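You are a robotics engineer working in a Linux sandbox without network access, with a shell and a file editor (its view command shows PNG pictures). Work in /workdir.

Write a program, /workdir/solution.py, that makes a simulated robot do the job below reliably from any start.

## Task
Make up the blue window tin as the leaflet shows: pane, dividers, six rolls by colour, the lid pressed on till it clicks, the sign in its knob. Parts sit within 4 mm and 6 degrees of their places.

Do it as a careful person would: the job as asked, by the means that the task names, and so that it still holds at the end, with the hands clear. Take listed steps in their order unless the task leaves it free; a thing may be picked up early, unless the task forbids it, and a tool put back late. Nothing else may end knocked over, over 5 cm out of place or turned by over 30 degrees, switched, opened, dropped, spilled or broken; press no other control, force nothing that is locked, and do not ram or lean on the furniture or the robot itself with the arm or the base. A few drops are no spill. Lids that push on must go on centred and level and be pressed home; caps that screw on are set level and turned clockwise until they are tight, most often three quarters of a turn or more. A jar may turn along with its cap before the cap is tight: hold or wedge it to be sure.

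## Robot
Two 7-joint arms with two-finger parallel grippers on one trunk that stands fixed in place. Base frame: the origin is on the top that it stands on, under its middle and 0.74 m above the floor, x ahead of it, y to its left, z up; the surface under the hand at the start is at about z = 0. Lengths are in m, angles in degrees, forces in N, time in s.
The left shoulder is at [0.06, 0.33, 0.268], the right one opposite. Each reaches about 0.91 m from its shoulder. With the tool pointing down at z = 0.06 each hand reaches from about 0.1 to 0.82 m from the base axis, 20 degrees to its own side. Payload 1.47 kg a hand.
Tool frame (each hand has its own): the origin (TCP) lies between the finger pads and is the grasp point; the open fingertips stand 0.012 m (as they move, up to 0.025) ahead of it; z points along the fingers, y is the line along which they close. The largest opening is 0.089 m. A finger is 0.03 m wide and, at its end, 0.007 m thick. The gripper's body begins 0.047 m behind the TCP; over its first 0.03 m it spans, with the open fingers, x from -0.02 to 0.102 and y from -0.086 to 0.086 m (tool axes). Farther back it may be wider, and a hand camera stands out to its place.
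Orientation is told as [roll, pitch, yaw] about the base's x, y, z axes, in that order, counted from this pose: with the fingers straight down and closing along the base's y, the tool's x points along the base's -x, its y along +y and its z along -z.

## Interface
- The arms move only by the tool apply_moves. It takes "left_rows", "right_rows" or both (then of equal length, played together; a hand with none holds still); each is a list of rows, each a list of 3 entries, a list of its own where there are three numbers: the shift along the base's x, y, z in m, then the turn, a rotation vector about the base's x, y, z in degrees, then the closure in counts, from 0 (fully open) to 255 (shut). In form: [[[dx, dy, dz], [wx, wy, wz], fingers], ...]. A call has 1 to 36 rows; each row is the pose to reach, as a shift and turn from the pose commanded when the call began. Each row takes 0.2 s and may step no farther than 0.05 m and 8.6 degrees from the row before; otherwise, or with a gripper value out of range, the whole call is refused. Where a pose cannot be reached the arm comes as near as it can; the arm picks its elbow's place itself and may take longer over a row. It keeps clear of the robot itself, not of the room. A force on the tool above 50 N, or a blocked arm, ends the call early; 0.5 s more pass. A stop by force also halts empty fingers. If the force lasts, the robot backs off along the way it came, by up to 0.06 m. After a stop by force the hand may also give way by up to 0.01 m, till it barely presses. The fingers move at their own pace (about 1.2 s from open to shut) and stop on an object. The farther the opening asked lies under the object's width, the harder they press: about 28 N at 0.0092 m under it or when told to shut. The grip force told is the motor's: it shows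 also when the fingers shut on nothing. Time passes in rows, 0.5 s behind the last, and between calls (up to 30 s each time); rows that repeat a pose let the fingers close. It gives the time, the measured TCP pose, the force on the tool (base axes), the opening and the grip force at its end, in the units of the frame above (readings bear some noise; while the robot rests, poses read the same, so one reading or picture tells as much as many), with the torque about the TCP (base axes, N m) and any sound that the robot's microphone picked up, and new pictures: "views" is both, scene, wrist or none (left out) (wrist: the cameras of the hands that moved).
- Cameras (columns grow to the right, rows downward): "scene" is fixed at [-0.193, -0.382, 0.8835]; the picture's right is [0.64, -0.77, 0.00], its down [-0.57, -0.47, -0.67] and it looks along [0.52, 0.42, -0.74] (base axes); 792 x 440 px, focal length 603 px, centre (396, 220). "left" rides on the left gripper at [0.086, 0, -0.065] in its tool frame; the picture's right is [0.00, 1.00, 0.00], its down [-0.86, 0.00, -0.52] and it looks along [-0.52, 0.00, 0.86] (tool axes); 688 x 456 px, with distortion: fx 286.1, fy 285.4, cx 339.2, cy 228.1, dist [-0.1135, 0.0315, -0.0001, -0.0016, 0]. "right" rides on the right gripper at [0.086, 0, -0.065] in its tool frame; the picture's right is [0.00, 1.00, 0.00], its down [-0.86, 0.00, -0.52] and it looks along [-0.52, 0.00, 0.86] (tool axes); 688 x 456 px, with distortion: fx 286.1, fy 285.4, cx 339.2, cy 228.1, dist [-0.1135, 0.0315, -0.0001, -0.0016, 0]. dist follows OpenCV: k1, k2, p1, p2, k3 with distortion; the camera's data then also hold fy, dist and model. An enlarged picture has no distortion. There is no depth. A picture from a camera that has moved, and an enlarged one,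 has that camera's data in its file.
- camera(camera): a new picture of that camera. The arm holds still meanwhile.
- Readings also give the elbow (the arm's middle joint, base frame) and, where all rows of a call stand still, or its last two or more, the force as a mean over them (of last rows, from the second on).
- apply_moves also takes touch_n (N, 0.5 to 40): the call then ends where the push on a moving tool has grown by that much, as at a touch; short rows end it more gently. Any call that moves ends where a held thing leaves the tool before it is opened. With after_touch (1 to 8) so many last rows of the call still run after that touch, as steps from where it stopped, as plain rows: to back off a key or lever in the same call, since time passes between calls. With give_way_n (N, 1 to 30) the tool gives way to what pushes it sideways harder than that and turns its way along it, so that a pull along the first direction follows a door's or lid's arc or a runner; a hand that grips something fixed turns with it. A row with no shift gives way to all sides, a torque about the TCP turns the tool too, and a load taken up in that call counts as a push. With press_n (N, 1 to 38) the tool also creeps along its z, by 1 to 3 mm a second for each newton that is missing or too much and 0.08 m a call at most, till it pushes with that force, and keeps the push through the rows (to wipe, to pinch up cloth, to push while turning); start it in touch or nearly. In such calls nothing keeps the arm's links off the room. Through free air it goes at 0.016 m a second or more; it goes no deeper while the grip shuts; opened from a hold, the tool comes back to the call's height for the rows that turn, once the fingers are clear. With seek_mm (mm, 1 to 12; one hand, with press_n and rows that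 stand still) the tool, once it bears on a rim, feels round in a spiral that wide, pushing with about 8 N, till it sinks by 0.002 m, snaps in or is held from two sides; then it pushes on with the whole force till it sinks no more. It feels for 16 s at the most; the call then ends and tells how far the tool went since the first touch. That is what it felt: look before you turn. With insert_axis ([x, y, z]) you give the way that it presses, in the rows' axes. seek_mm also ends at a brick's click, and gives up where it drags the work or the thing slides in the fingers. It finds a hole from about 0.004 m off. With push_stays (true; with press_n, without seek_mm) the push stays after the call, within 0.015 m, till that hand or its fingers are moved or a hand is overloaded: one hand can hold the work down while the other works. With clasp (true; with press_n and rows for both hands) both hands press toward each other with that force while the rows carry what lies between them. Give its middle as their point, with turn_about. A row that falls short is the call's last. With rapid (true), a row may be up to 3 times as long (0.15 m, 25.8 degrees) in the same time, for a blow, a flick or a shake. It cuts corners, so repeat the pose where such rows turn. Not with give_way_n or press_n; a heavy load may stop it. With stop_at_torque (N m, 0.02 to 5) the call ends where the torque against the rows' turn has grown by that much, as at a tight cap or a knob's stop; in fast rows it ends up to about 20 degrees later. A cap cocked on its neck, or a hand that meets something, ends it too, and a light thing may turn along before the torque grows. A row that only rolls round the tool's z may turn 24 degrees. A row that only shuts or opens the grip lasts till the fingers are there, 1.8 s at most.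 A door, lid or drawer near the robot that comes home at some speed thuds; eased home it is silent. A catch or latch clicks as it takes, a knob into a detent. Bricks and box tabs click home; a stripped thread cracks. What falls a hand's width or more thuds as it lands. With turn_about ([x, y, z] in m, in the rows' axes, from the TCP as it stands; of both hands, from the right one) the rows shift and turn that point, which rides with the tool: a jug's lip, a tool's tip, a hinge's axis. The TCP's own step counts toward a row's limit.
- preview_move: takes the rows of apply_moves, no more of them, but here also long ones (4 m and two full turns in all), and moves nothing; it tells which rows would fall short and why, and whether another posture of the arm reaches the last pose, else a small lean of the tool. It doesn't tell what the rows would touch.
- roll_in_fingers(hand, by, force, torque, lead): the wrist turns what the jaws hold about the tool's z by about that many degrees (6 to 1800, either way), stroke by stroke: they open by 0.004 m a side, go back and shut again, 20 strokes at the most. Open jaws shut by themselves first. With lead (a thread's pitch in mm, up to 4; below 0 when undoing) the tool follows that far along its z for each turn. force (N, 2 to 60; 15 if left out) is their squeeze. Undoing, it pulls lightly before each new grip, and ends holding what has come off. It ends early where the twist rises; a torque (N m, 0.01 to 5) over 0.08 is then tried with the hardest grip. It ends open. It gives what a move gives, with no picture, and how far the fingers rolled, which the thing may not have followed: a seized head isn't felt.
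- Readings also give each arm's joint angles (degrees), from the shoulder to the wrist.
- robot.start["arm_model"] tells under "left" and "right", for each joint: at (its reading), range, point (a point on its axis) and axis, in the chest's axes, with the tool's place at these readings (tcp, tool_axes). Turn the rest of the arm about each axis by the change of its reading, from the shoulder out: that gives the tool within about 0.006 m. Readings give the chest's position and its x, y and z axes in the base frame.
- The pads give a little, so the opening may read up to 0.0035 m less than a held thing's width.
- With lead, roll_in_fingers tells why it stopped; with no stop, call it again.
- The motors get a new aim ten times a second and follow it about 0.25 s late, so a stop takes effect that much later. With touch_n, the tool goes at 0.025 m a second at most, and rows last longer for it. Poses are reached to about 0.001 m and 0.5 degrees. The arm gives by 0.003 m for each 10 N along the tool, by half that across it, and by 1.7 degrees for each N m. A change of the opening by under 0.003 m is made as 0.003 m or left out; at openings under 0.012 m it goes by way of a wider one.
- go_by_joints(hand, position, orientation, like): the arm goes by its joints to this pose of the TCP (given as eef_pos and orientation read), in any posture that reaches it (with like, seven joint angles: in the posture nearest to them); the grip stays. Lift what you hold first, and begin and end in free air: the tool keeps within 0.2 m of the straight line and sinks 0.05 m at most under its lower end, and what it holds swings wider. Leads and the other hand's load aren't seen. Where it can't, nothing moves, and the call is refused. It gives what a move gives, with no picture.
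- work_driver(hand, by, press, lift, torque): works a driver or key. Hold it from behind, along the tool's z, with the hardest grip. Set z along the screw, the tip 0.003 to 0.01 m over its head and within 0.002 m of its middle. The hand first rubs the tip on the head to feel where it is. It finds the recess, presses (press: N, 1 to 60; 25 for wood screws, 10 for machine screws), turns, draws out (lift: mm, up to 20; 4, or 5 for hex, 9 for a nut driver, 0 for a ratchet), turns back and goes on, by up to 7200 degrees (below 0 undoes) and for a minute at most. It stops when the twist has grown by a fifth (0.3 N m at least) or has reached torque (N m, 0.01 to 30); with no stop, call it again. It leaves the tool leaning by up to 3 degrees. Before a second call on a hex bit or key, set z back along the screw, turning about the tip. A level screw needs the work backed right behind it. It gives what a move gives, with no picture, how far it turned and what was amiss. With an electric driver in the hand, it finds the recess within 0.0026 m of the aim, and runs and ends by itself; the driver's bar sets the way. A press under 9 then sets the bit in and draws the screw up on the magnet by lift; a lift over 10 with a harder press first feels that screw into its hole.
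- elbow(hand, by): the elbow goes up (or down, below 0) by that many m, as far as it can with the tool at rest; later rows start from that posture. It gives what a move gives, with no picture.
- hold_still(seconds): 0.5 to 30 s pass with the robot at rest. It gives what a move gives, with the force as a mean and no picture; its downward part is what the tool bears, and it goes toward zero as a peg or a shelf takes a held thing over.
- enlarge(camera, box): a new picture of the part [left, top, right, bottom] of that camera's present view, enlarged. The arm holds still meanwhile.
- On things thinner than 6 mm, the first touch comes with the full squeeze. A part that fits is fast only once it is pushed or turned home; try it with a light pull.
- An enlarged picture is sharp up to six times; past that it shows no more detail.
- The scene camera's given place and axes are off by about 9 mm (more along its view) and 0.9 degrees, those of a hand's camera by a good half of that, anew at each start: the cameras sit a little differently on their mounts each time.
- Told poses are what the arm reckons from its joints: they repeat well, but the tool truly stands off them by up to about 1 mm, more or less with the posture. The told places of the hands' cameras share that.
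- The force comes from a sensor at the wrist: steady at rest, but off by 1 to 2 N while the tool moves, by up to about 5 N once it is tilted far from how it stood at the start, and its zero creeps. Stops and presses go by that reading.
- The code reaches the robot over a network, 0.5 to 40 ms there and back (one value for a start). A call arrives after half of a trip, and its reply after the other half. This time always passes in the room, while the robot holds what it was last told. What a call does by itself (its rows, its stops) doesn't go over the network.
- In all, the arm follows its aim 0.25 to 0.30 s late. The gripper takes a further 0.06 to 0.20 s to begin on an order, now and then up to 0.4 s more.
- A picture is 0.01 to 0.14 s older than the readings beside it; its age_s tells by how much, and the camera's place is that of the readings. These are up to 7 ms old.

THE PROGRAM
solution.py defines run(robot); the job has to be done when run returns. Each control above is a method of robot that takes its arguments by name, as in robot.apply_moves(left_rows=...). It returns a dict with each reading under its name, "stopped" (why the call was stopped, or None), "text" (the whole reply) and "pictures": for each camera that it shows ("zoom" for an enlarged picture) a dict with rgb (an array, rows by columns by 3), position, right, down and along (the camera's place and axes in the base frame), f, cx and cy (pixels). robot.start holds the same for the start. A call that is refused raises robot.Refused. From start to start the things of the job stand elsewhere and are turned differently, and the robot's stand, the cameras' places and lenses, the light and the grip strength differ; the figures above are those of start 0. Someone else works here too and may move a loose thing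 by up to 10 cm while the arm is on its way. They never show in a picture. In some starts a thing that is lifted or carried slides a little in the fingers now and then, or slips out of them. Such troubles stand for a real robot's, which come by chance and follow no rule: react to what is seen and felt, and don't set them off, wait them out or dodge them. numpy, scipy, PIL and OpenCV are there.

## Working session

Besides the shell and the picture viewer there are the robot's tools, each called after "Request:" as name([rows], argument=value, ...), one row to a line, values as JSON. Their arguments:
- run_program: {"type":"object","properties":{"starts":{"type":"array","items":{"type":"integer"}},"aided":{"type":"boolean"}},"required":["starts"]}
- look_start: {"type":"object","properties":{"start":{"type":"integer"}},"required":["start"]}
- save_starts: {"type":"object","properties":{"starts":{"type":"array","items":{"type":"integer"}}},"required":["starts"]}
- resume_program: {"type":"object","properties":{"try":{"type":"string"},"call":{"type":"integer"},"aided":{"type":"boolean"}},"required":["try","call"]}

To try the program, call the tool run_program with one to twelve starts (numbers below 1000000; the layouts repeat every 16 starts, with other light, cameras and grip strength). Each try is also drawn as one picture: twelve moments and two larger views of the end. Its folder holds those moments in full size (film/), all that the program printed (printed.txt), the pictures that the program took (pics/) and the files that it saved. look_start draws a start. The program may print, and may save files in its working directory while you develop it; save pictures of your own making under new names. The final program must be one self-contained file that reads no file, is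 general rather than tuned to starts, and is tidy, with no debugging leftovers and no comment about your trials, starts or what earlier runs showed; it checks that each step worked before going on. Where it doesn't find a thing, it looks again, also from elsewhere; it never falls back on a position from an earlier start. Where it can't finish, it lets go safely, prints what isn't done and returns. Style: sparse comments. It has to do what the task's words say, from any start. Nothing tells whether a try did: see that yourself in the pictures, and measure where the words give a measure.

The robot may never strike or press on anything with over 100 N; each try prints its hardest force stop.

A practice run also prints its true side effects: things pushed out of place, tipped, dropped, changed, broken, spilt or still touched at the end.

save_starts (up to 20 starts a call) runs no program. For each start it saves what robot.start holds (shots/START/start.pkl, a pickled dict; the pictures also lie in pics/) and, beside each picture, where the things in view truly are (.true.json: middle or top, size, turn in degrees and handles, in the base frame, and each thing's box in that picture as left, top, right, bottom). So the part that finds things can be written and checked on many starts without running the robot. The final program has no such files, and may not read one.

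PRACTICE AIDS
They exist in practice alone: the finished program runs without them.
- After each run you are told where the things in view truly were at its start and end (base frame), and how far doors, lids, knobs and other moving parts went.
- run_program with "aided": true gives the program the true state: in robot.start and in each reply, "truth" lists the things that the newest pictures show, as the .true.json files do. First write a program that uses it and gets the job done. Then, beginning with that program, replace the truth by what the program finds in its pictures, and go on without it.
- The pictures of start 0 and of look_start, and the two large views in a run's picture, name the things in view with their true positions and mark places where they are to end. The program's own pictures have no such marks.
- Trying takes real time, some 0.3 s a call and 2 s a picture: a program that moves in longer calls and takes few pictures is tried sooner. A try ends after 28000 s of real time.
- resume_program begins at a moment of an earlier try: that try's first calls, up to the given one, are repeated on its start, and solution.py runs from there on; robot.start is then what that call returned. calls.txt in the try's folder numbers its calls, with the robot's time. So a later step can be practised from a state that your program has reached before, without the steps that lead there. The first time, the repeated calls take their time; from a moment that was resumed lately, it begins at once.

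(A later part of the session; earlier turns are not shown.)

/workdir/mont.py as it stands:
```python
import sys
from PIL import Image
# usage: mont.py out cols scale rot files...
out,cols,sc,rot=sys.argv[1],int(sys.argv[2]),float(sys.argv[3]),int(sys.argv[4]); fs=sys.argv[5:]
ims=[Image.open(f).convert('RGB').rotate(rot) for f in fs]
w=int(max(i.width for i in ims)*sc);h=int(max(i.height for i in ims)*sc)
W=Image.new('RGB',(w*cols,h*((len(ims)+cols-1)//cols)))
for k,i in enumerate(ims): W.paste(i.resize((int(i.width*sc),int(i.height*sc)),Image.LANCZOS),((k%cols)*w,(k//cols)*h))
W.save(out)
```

View /workdir/v/a.png

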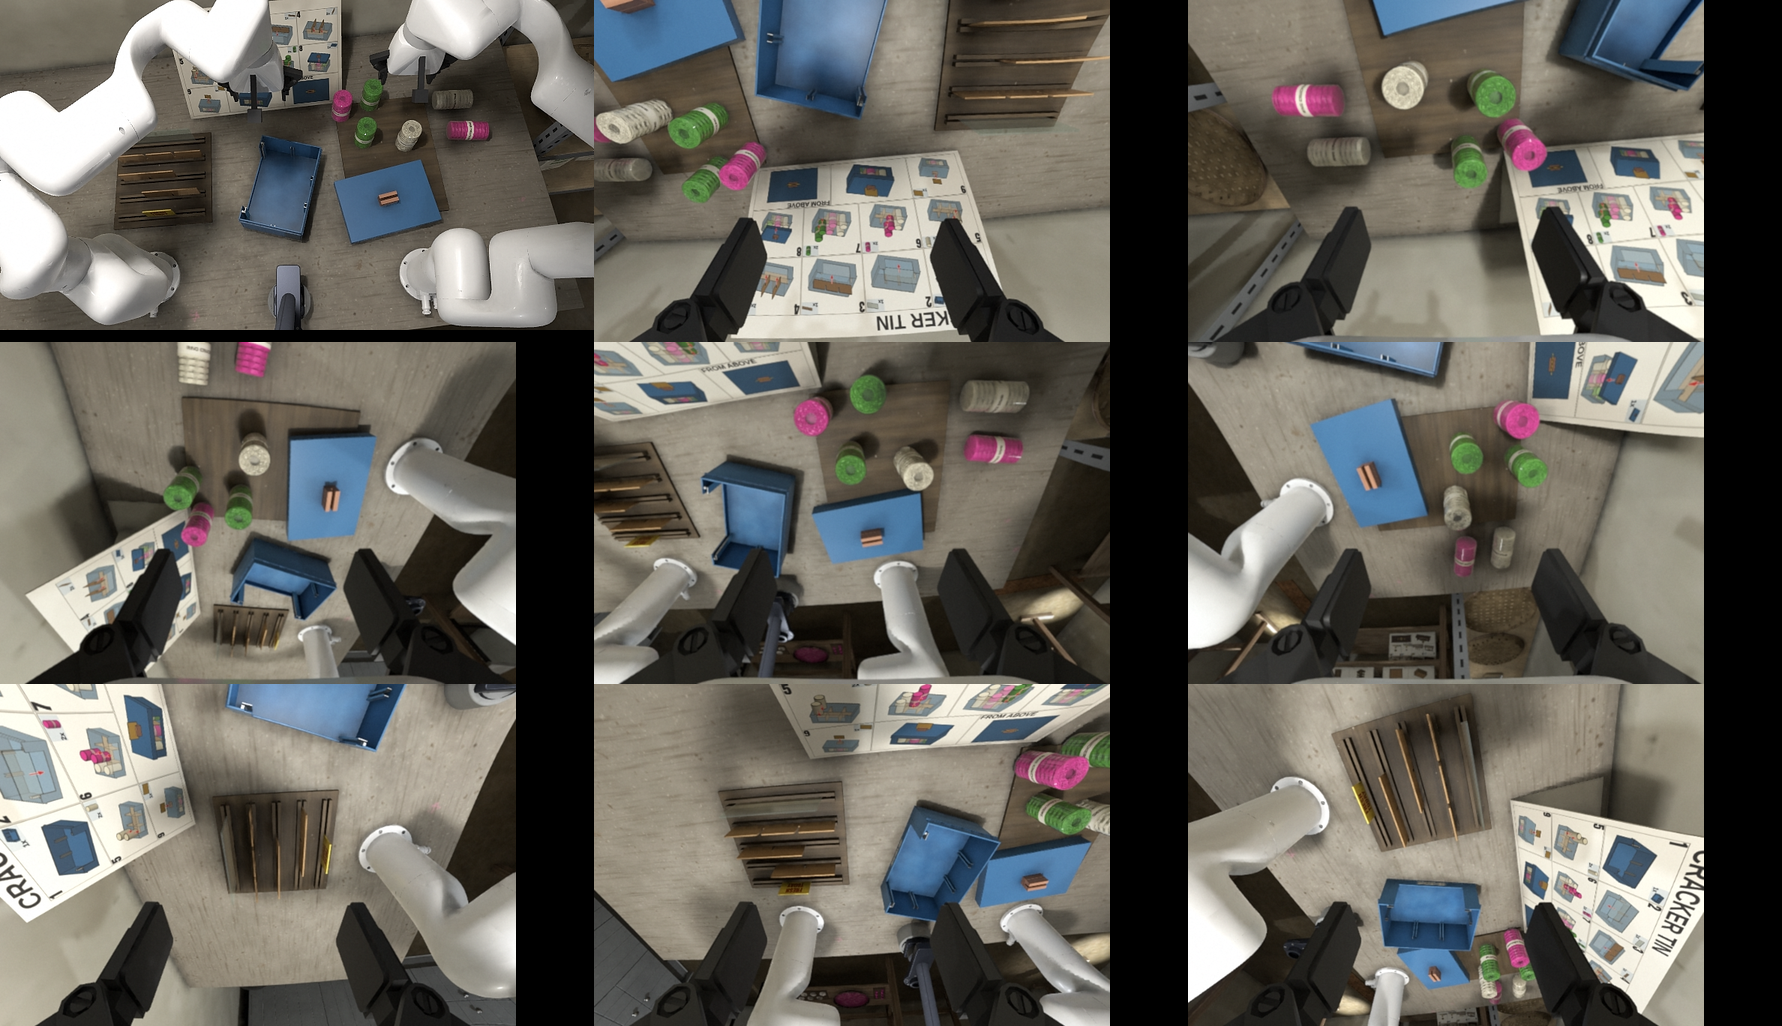

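```bash
cd /workdir/runs/010_start12/pics; fs=($(ls *.png | grep -v ^000)); python3 ../../../mont.py ../../../v/a.png 4 0.72 0 ${fs[@]:3:4} ${fs[@]:10:12}; python3 ../../../mont.py ../../../v/b.png 4 0.72 0 ${fs[@]:22:16}; python3 ../../../mont.py ../../../v/c.png 4 0.72 0 ${fs[@]:38:10} ${fs[@]:60:8}
```

```text
(no output)
```

View /workdir/v/a.png

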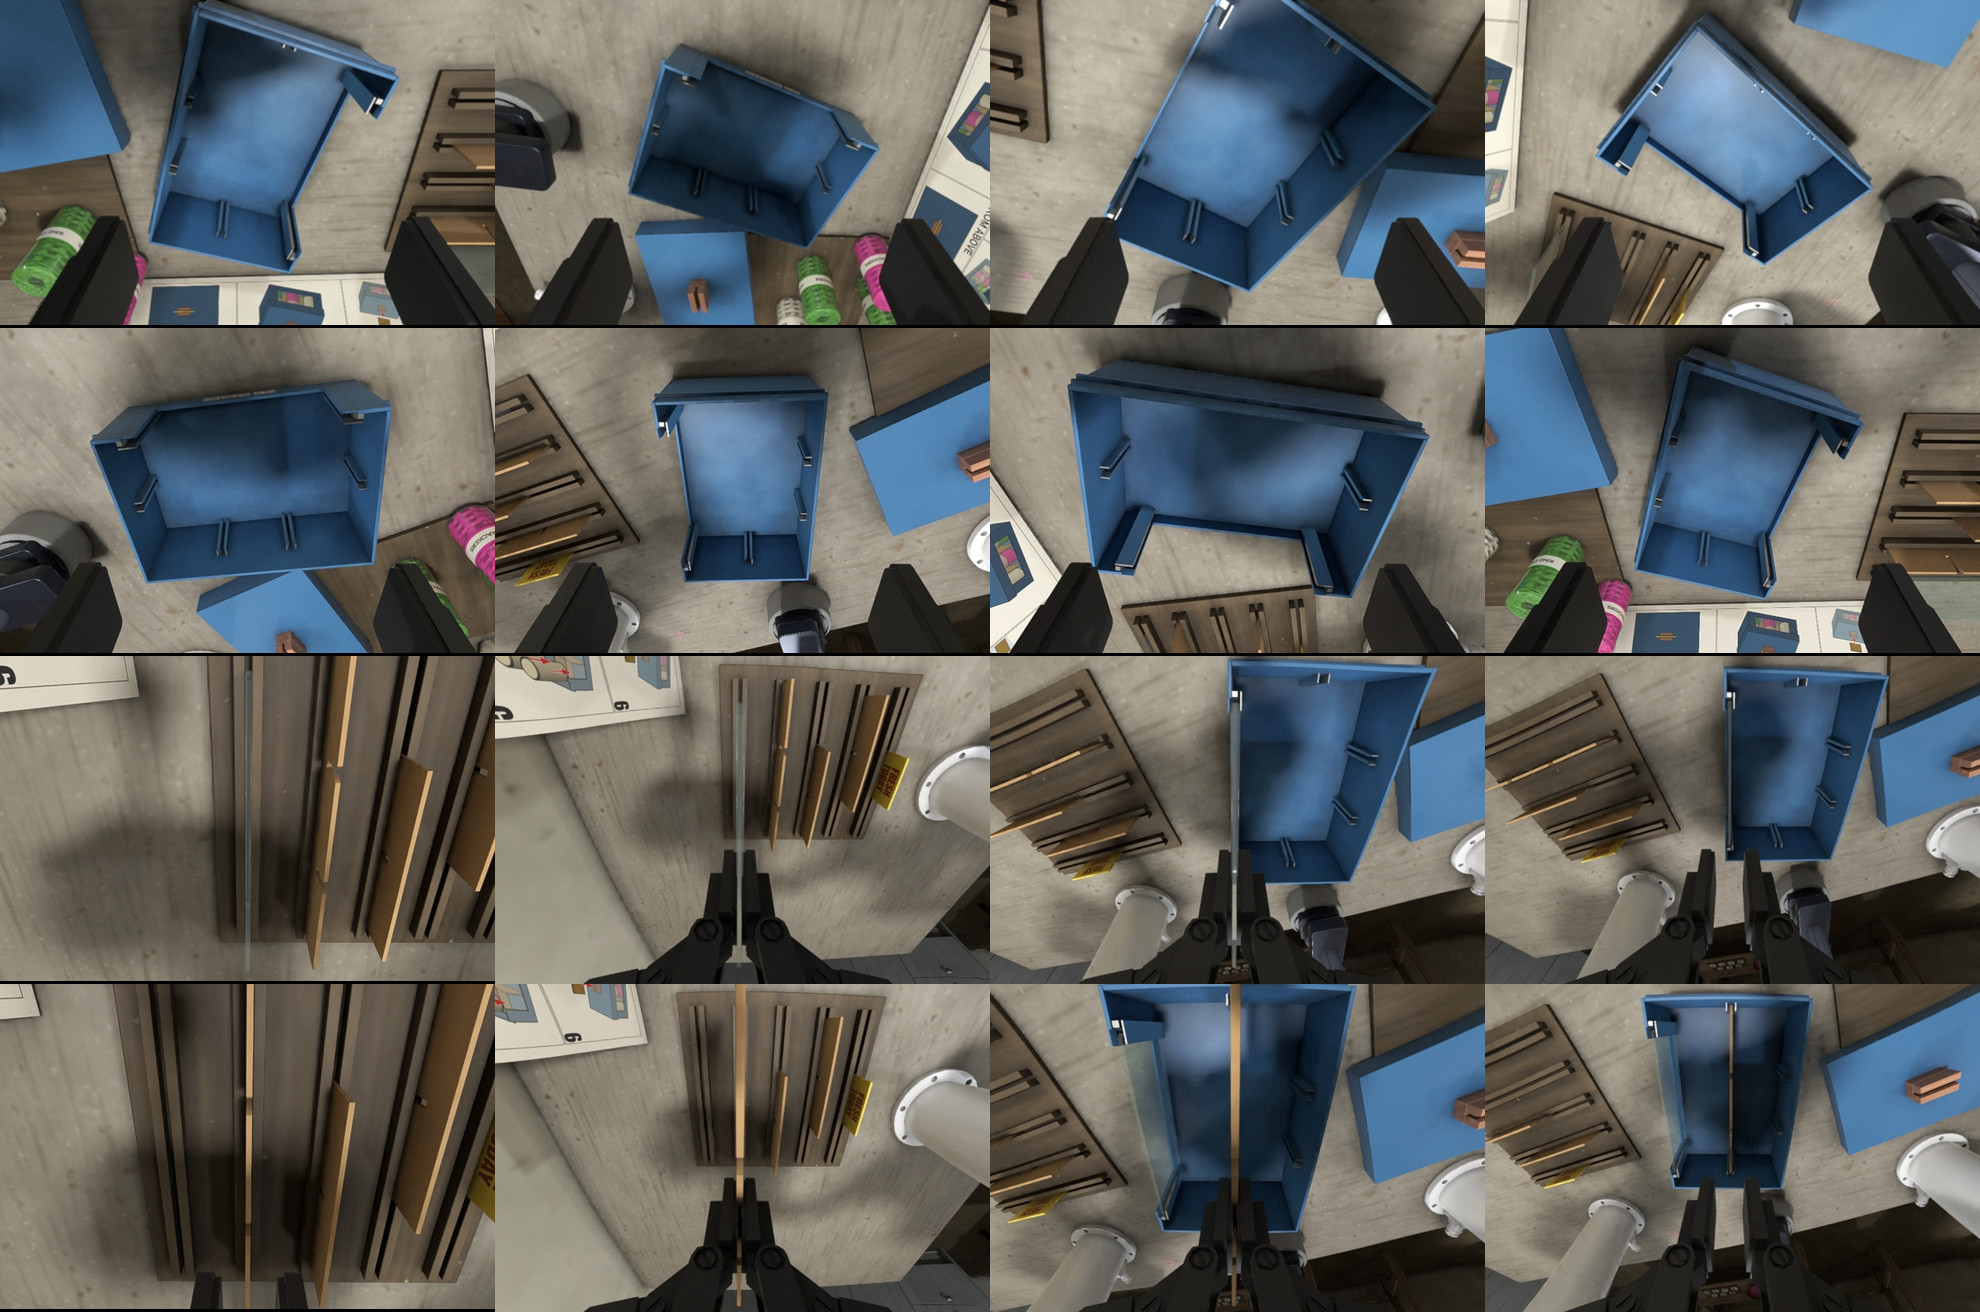

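View /workdir/v/b.png

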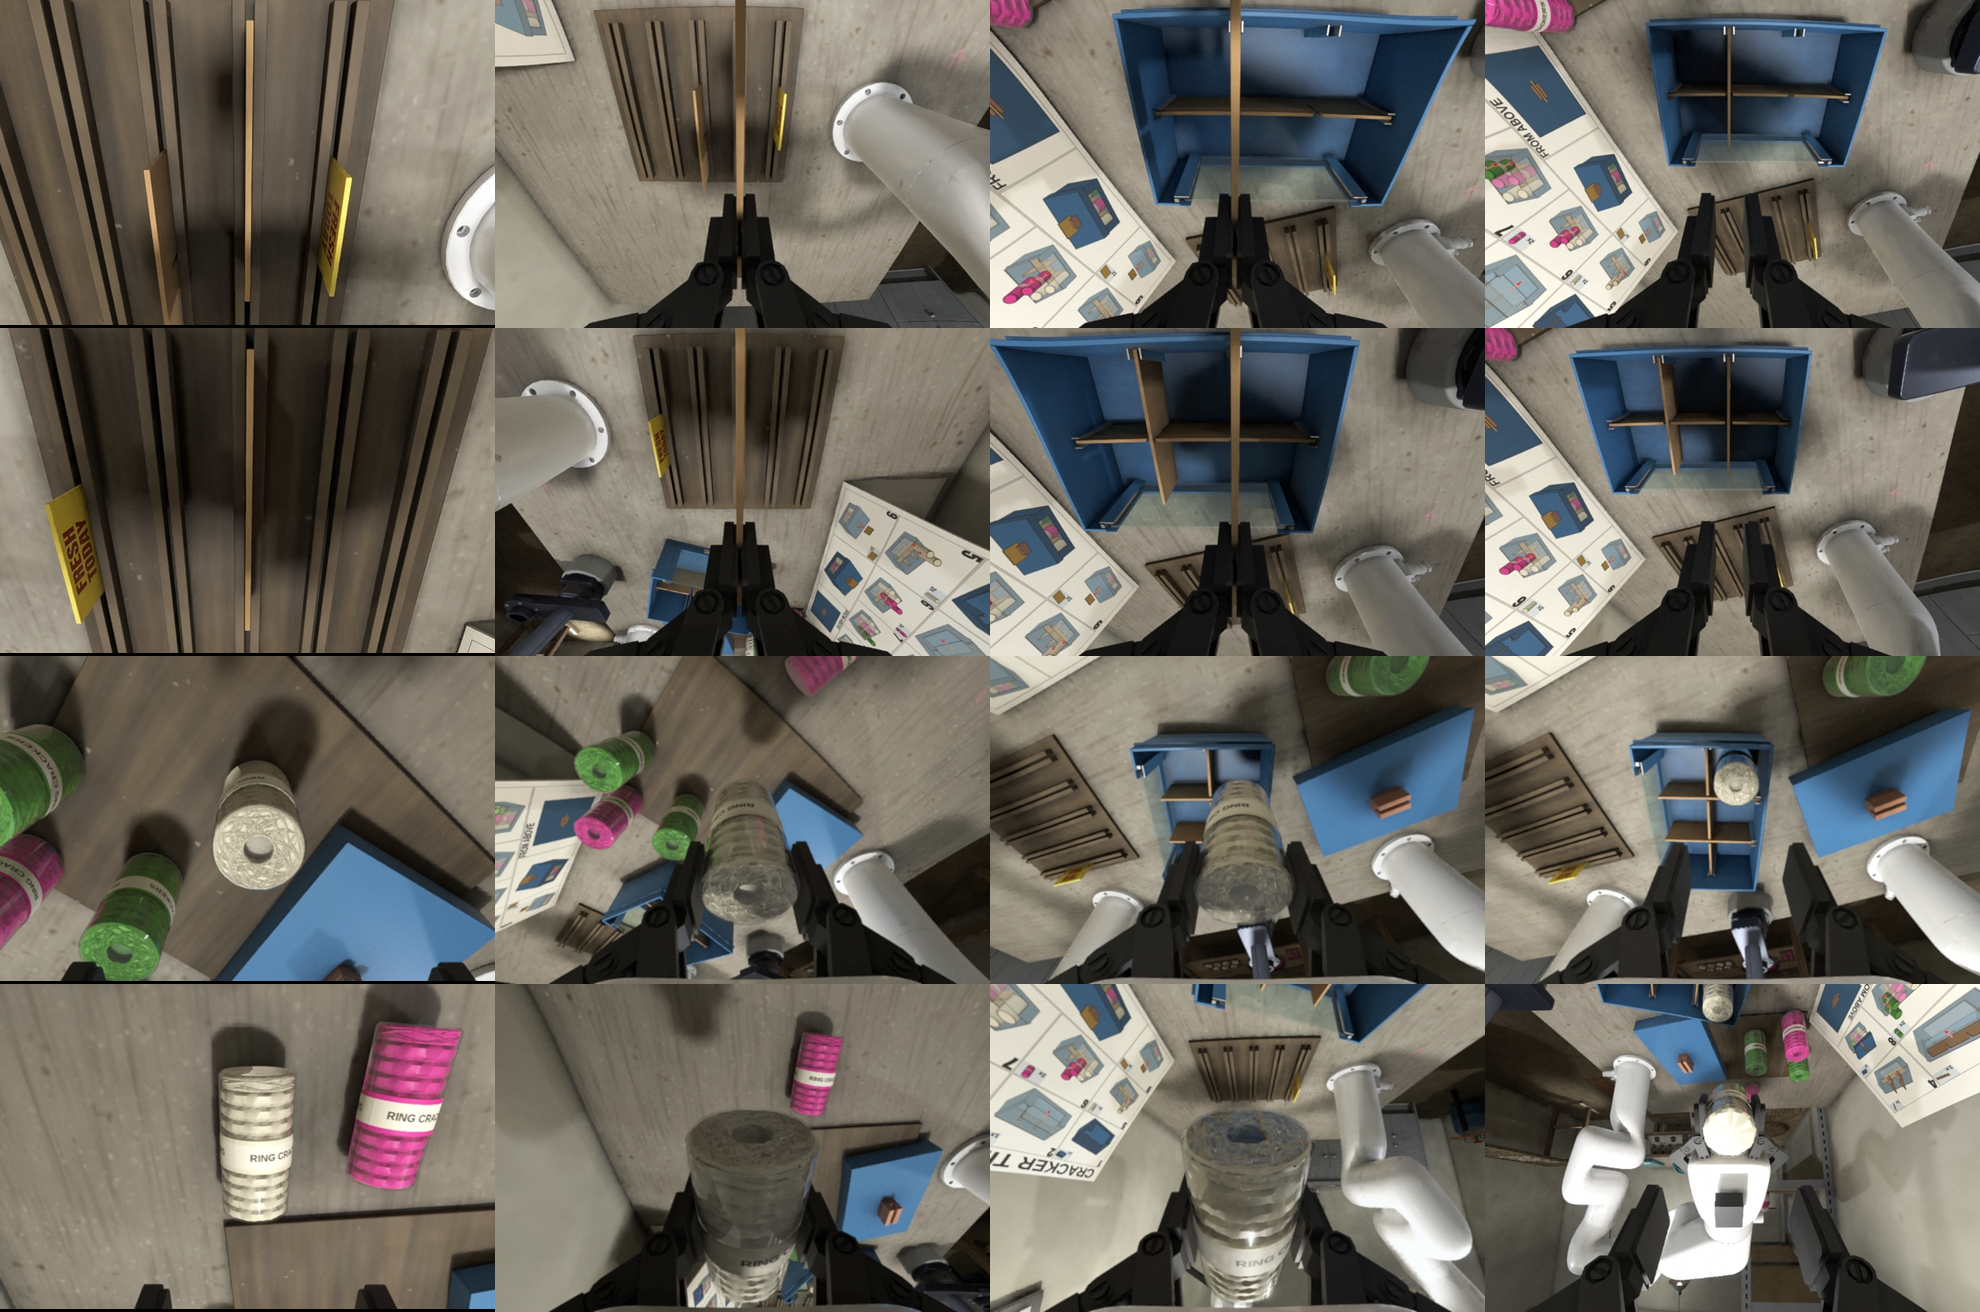

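View /workdir/v/c.png

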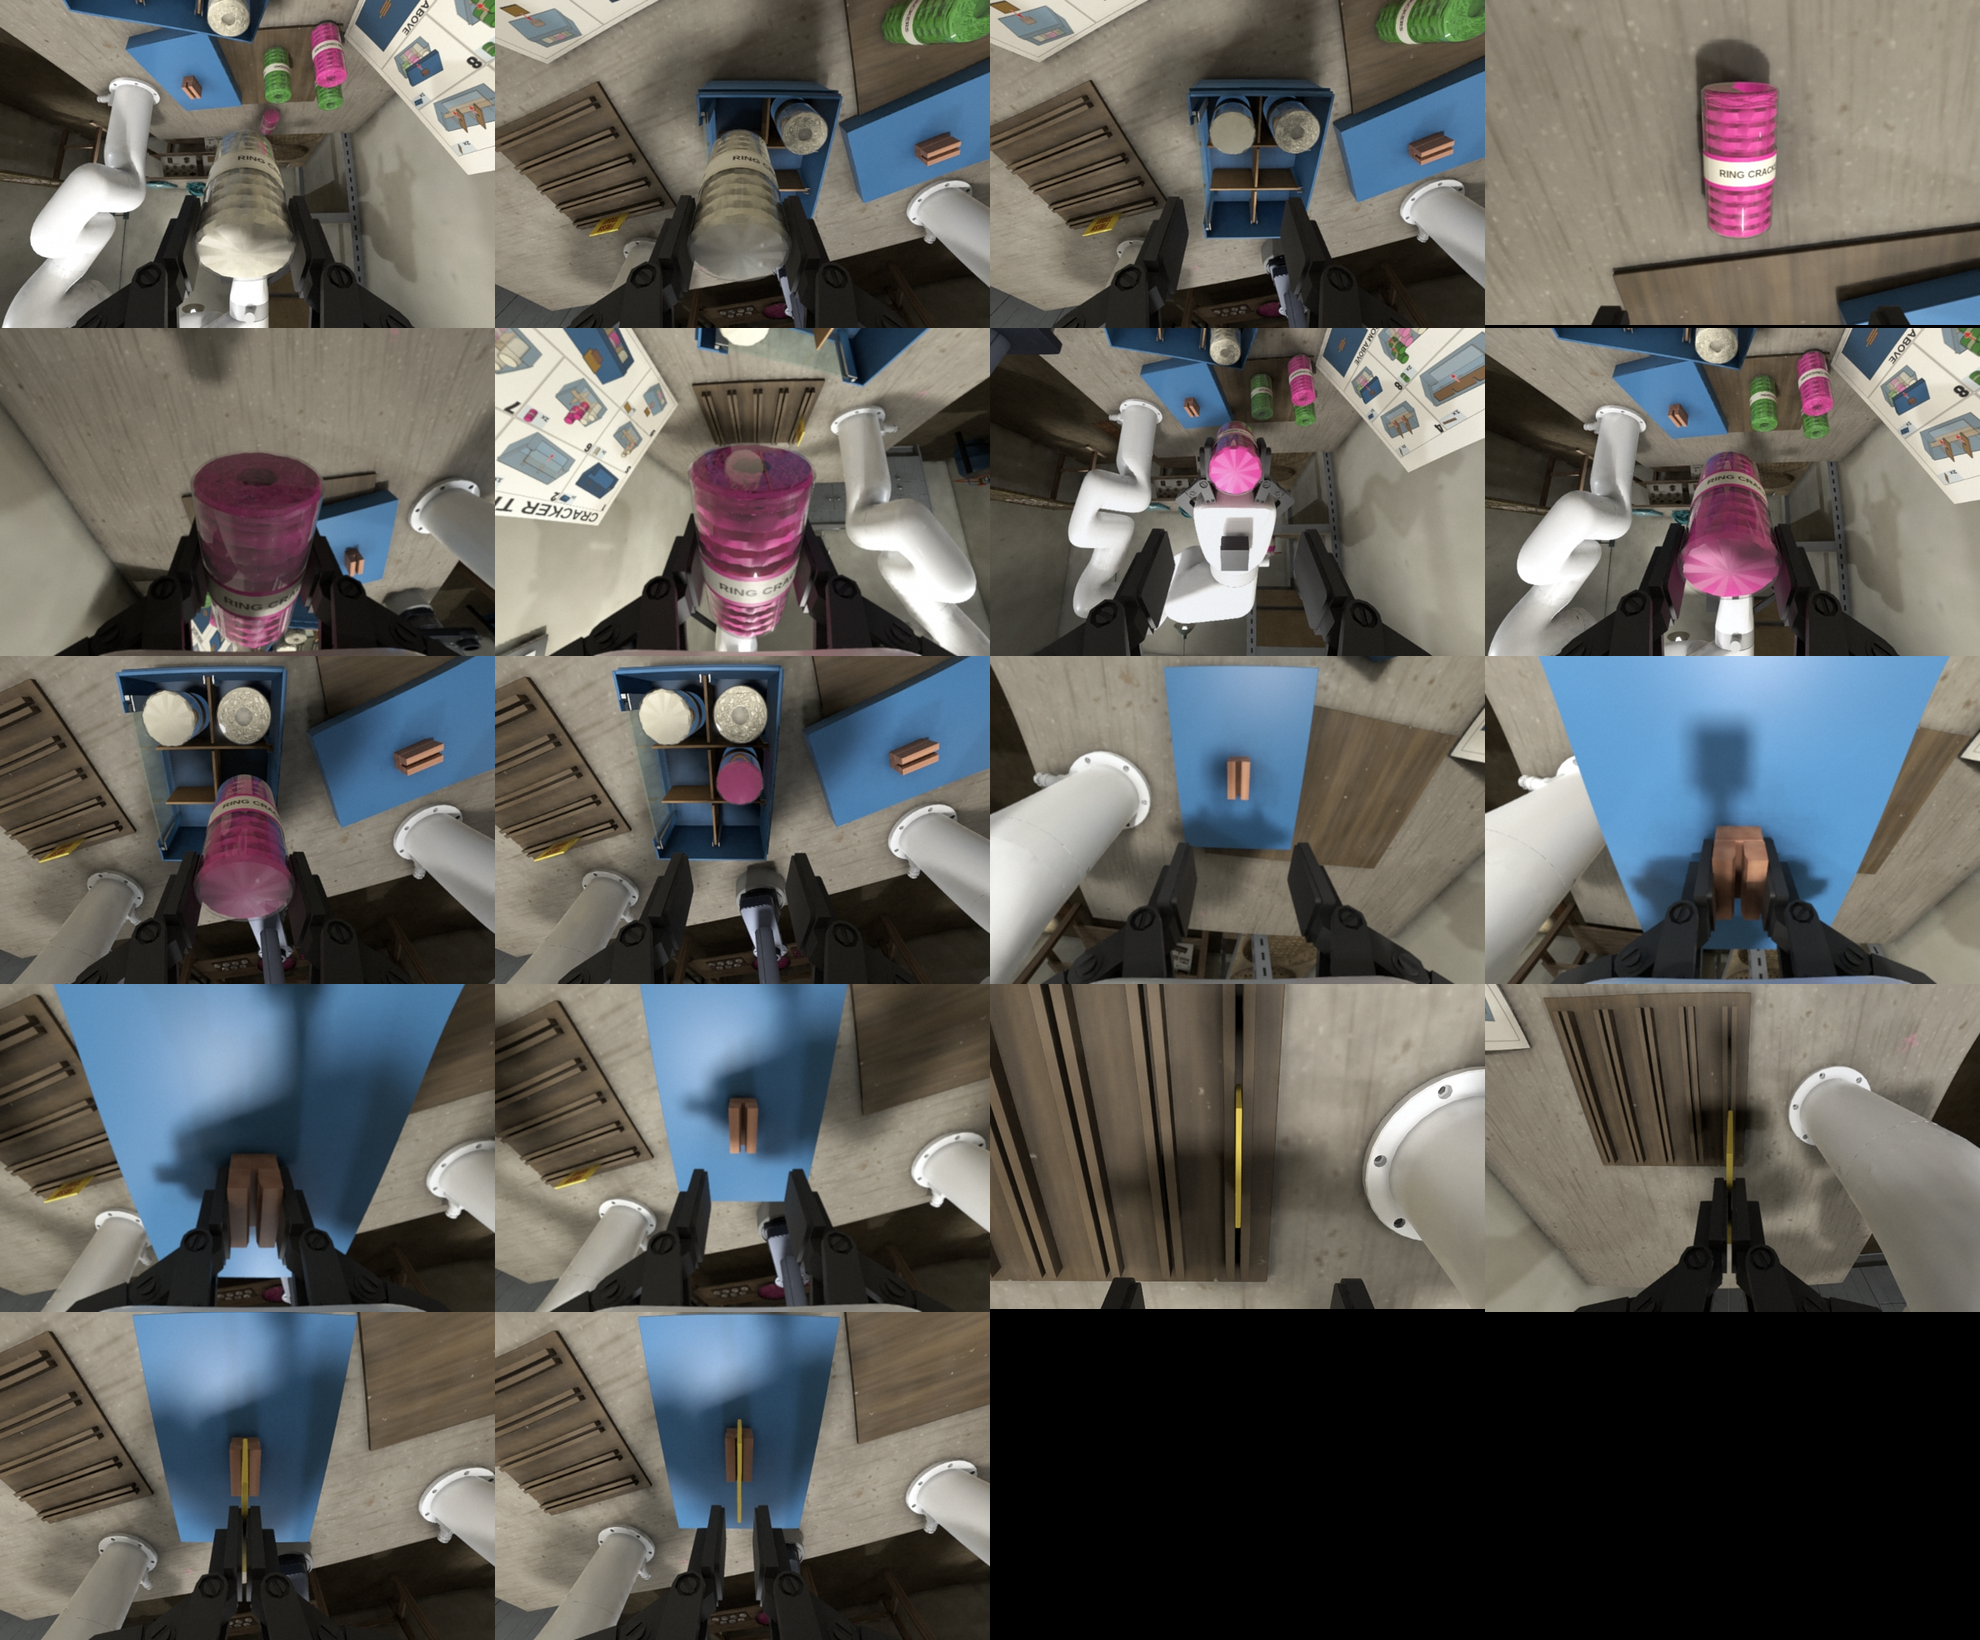

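```bash
cd /workdir && grep -A9 "== yellow" runs/010_start12/printed.txt | cut -c1-330; tail -5 runs/010_start12/calls.txt | cut -c1-200; python3 -c "
import pickle,numpy as np,json
s=pickle.load(open('shots/12/start.pkl','rb'))
print(s.keys())
m=s['arm_model']['right']
for k in m: print(k,m[k])
for n in range(16):
    T={}
    for c in ('scene','left','right'):
        for t in json.load(open(f'shots/{n}/pics/000_{c}.true.json')) if isinstance(json.load(open(f'shots/{n}/pics/000_{c}.true.json')),list) else json.load(open(f'shots/{n}/pics/000_{c}.true.json'))['things']:
            T[t['name'],tuple(t.get('centre',t.get('top',[0])))]=t
    if n==0: print(set(k[0] for k in T)); print([t for k,t in T.items() if 'leaf' in k[0]])
    f=lambda nm:[(np.round(t['centre'][:2],2).tolist(),t['yaw']) for k,t in T.items() if k[0]==nm]
    print(n,'tin',f('blue window tin'),'leaf',[(t['centre'],t['yaw']) for k,t in T.items() if 'leaf' in k[0]],'sign',f('yellow sign'),'lid',f('blue tin lid'))
"
```

```text
== yellow sign [0.212, 0.322, 0.036] -86.0 0
  l travel t 344.8 [0.2125 0.3215 0.1883] [0.0, 0.1, 93.9] w 0.0552 0.0 F [ 0.1 -0.2 -0.3] [0.03, 0.02, 0.0] 
  l grip 0.022 t 347.3 [0.2117 0.3223 0.1881] [-0.1, 0.1, 94.0] w 0.022 0.1 F [ 0.2 -0.3 -0.2] [0.05, 0.02, 0.0] 
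  l move t 350.4 [0.2137 0.3218 0.0796] [0.2, 0.0, 94.1] w 0.022 0.0 F [ 0.1 -0.3 -0.2] [0.04, 0.02, -0.01] 
  l grip 0 t 352.9 [0.2135 0.3218 0.0794] [0.3, 0.0, 94.0] w 0.0031 24.7 F [-1.  -0.3 -0.2] [0.02, 0.06, -0.04] 
  l lift t 354.6 [0.2124 0.3207 0.2308] [0.2, 0.0, 94.0] w 0.0028 25.2 F [ 0.2 -0.4 -0.4] [0.06, 0.02, -0.01] 
  HELD lifted yellow sign [-0.  0. 44.] -86.0 1 [0.212, 0.321, 0.187] [0.159, 0.214]
  l travel t 356.9 [0.2733 0.016  0.24  ] [0.0, 0.2, 166.1] w 0.0028 24.6 F [ 0.  -0.3 -0.3] [0.05, 0.01, -0.01] 
  l move t 357.6 [0.2737 0.0174 0.2193] [0.0, 0.2, 166.1] w 0.0028 25.5 F [ 0.2 -0.1 -0.2] [0.02, 0.04, -0.01] 
  HELD hover yellow sign [-1.  1. 44.] -14.0 0 [0.273, 0.017, 0.175] [0.148, 0.203]
238 359.5 s apply_moves
239 361.1 s apply_moves
240 362.0 s apply_moves
241 362.0 s camera
242 364.4 s go_by_joints
dict_keys(['stopped', 'text', 'clock', 'left_eef_pos', 'left_orientation', 'left_wrist_force', 'left_torque', 'left_width', 'left_gripper_force', 'left_joint angles', 'left_elbow', 'right_eef_pos', 'right_orientation', 'right_wrist_force', 'right_torque', 'right_width', 'right_gripper_force', 'right_joint angles', 'right_elbow', 'chest position', 'chest axes', 'pictures', 'arm_model'])
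at [86.47, -41.18, -56.1, 121.66, -33.27, 85.28, -138.62]
range [[-175.0, 175.0], [-116.0, 118.0], [-175.0, 175.0], [-3.0, 181.0], [-175.0, 175.0], [-95.0, 178.0], [-175.0, 175.0]]
point [[0.06, -0.33, 0.0], [0.06, -0.33, 0.0], [0.0481, -0.5225, 0.2206], [0.093, -0.5032, 0.2399], [0.3814, -0.3062, 0.2762], [0.3814, -0.3062, 0.2762], [0.4385, -0.2561, 0.1791]]
axis [[0.0, 0.0, 1.0], [-0.9981, 0.0616, 0.0], [-0.0405, -0.6571, 0.7527], [-0.5182, 0.6579, 0.5465], [0.7484, 0.658, -0.0825], [-0.6603, 0.751, -0.0002], [0.0, -0.0003, -1.0]]
slides [False, False, False, False, False, False, False]
tcp [0.4385, -0.2561, 0.0293]
tool_axes [[-1.0, 0.0011, 0.0], [0.0011, 1.0, -0.0003], [0.0, -0.0003, -1.0]]
{'blue window tin', 'pink cracker roll', 'window pane', 'slotted board', 'green cracker roll', 'roll board', 'cracker tin leaflet', 'long divider', 'short divider', 'white cracker roll', 'blue tin lid', 'yellow sign'}
[{'name': 'cracker tin leaflet', 'centre': [0.628, 0.136, 0.133], 'size': [0.42, 0.193, 0.265], 'yaw': -96.0, 'tilt': 0, 'foot_top_z': [0.0, 0.265], 'box': [360, 228, 698, 467]}]
0 tin [([0.31, 0.15], 152.0)] leaf [([0.628, 0.136, 0.133], -96.0)] sign [([0.29, 0.45], -92.0)] lid [([0.21, -0.14], 88.0)]
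1 tin [([0.26, 0.02], 14.0)] leaf [([0.637, 0.026, 0.133], -89.0)] sign [([0.28, 0.29], -84.0)] lid [([0.29, -0.29], -90.0)]
2 tin [([0.21, 0.1], 8.0)] leaf [([0.61, 0.082, 0.133], -86.0)] sign [([0.22, 0.36], -92.0)] lid [([0.24, -0.22], 90.0)]
3 tin [([0.22, 0.0], -155.0)] leaf [([0.612, 0.076, 0.133], -83.0)] sign [([0.23, 0.27], -85.0)] lid [([0.28, -0.34], -75.0)]
4 tin [([0.21, -0.04], -12.0)] leaf [([0.585, 0.019, 0.133], -84.0)] sign [([0.2, 0.3], -88.0)] lid [([0.27, -0.32], -81.0)]
5 tin [([0.23, 0.07], 102.0)] leaf [([0.633, 0.119, 0.133], -87.0)] sign [([0.25, 0.38], -86.0)] lid [([0.32, -0.25], -89.0)]
6 tin [([0.22, 0.01], -73.0)] leaf [([0.579, 0.051, 0.133], -85.0)] sign [([0.2, 0.28], -81.0)] lid [([0.25, -0.31], 94.0)]
7 tin [([0.28, 0.16], 166.0)] leaf [([0.617, 0.192, 0.133], -92.0)] sign [([0.27, 0.47], -79.0)] lid [([0.21, -0.11], -113.0)]
8 tin [([0.24, -0.13], 12.0)] leaf [([0.648, -0.041, 0.133], -88.0)] sign [([0.28, 0.17], -89.0)] lid [([0.3, -0.37], -89.0)]
9 tin [([0.22, -0.15], 115.0)] leaf [([0.624, -0.091, 0.133], -88.0)] sign [([0.25, 0.17], -88.0)] lid [([0.24, -0.48], -90.0)]
10 tin [([0.26, 0.19], 109.0)] leaf [([0.627, 0.192, 0.133], -94.0)] sign [([0.29, 0.48], -98.0)] lid [([0.21, -0.14], 71.0)]
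11 tin [([0.22, 0.08], 165.0)] leaf [([0.583, 0.134, 0.133], -85.0)] sign [([0.19, 0.38], -79.0)] lid [([0.26, -0.21], -85.0)]
12 tin [([0.27, 0.02], 166.0)] leaf [([0.605, 0.071, 0.133], -84.0)] sign [([0.21, 0.32], -86.0)] lid [([0.24, -0.24], 104.0)]
13 tin [([0.34, 0.18], 28.0)] leaf [([0.65, 0.145, 0.133], -96.0)] sign [([0.32, 0.46], -87.0)] lid [([0.24, -0.15], -95.0)]
14 tin [([0.25, 0.14], -175.0)] leaf [([0.612, 0.185, 0.133], -90.0)] sign [([0.25, 0.46], -94.0)] lid [([0.22, -0.15], 173.0)]
15 tin [([0.27, 0.06], -170.0)] leaf [([0.65, 0.04, 0.133], -90.0)] sign [([0.3, 0.31], -82.0)] lid [([0.3, -0.27], -90.0)]
```

```bash
cd /workdir && python3 mont.py v/a.png 4 0.62 0 $(for i in $(seq 0 15); do echo shots/$i/pics/000_right.png; done)
```

```text
(no output)
```

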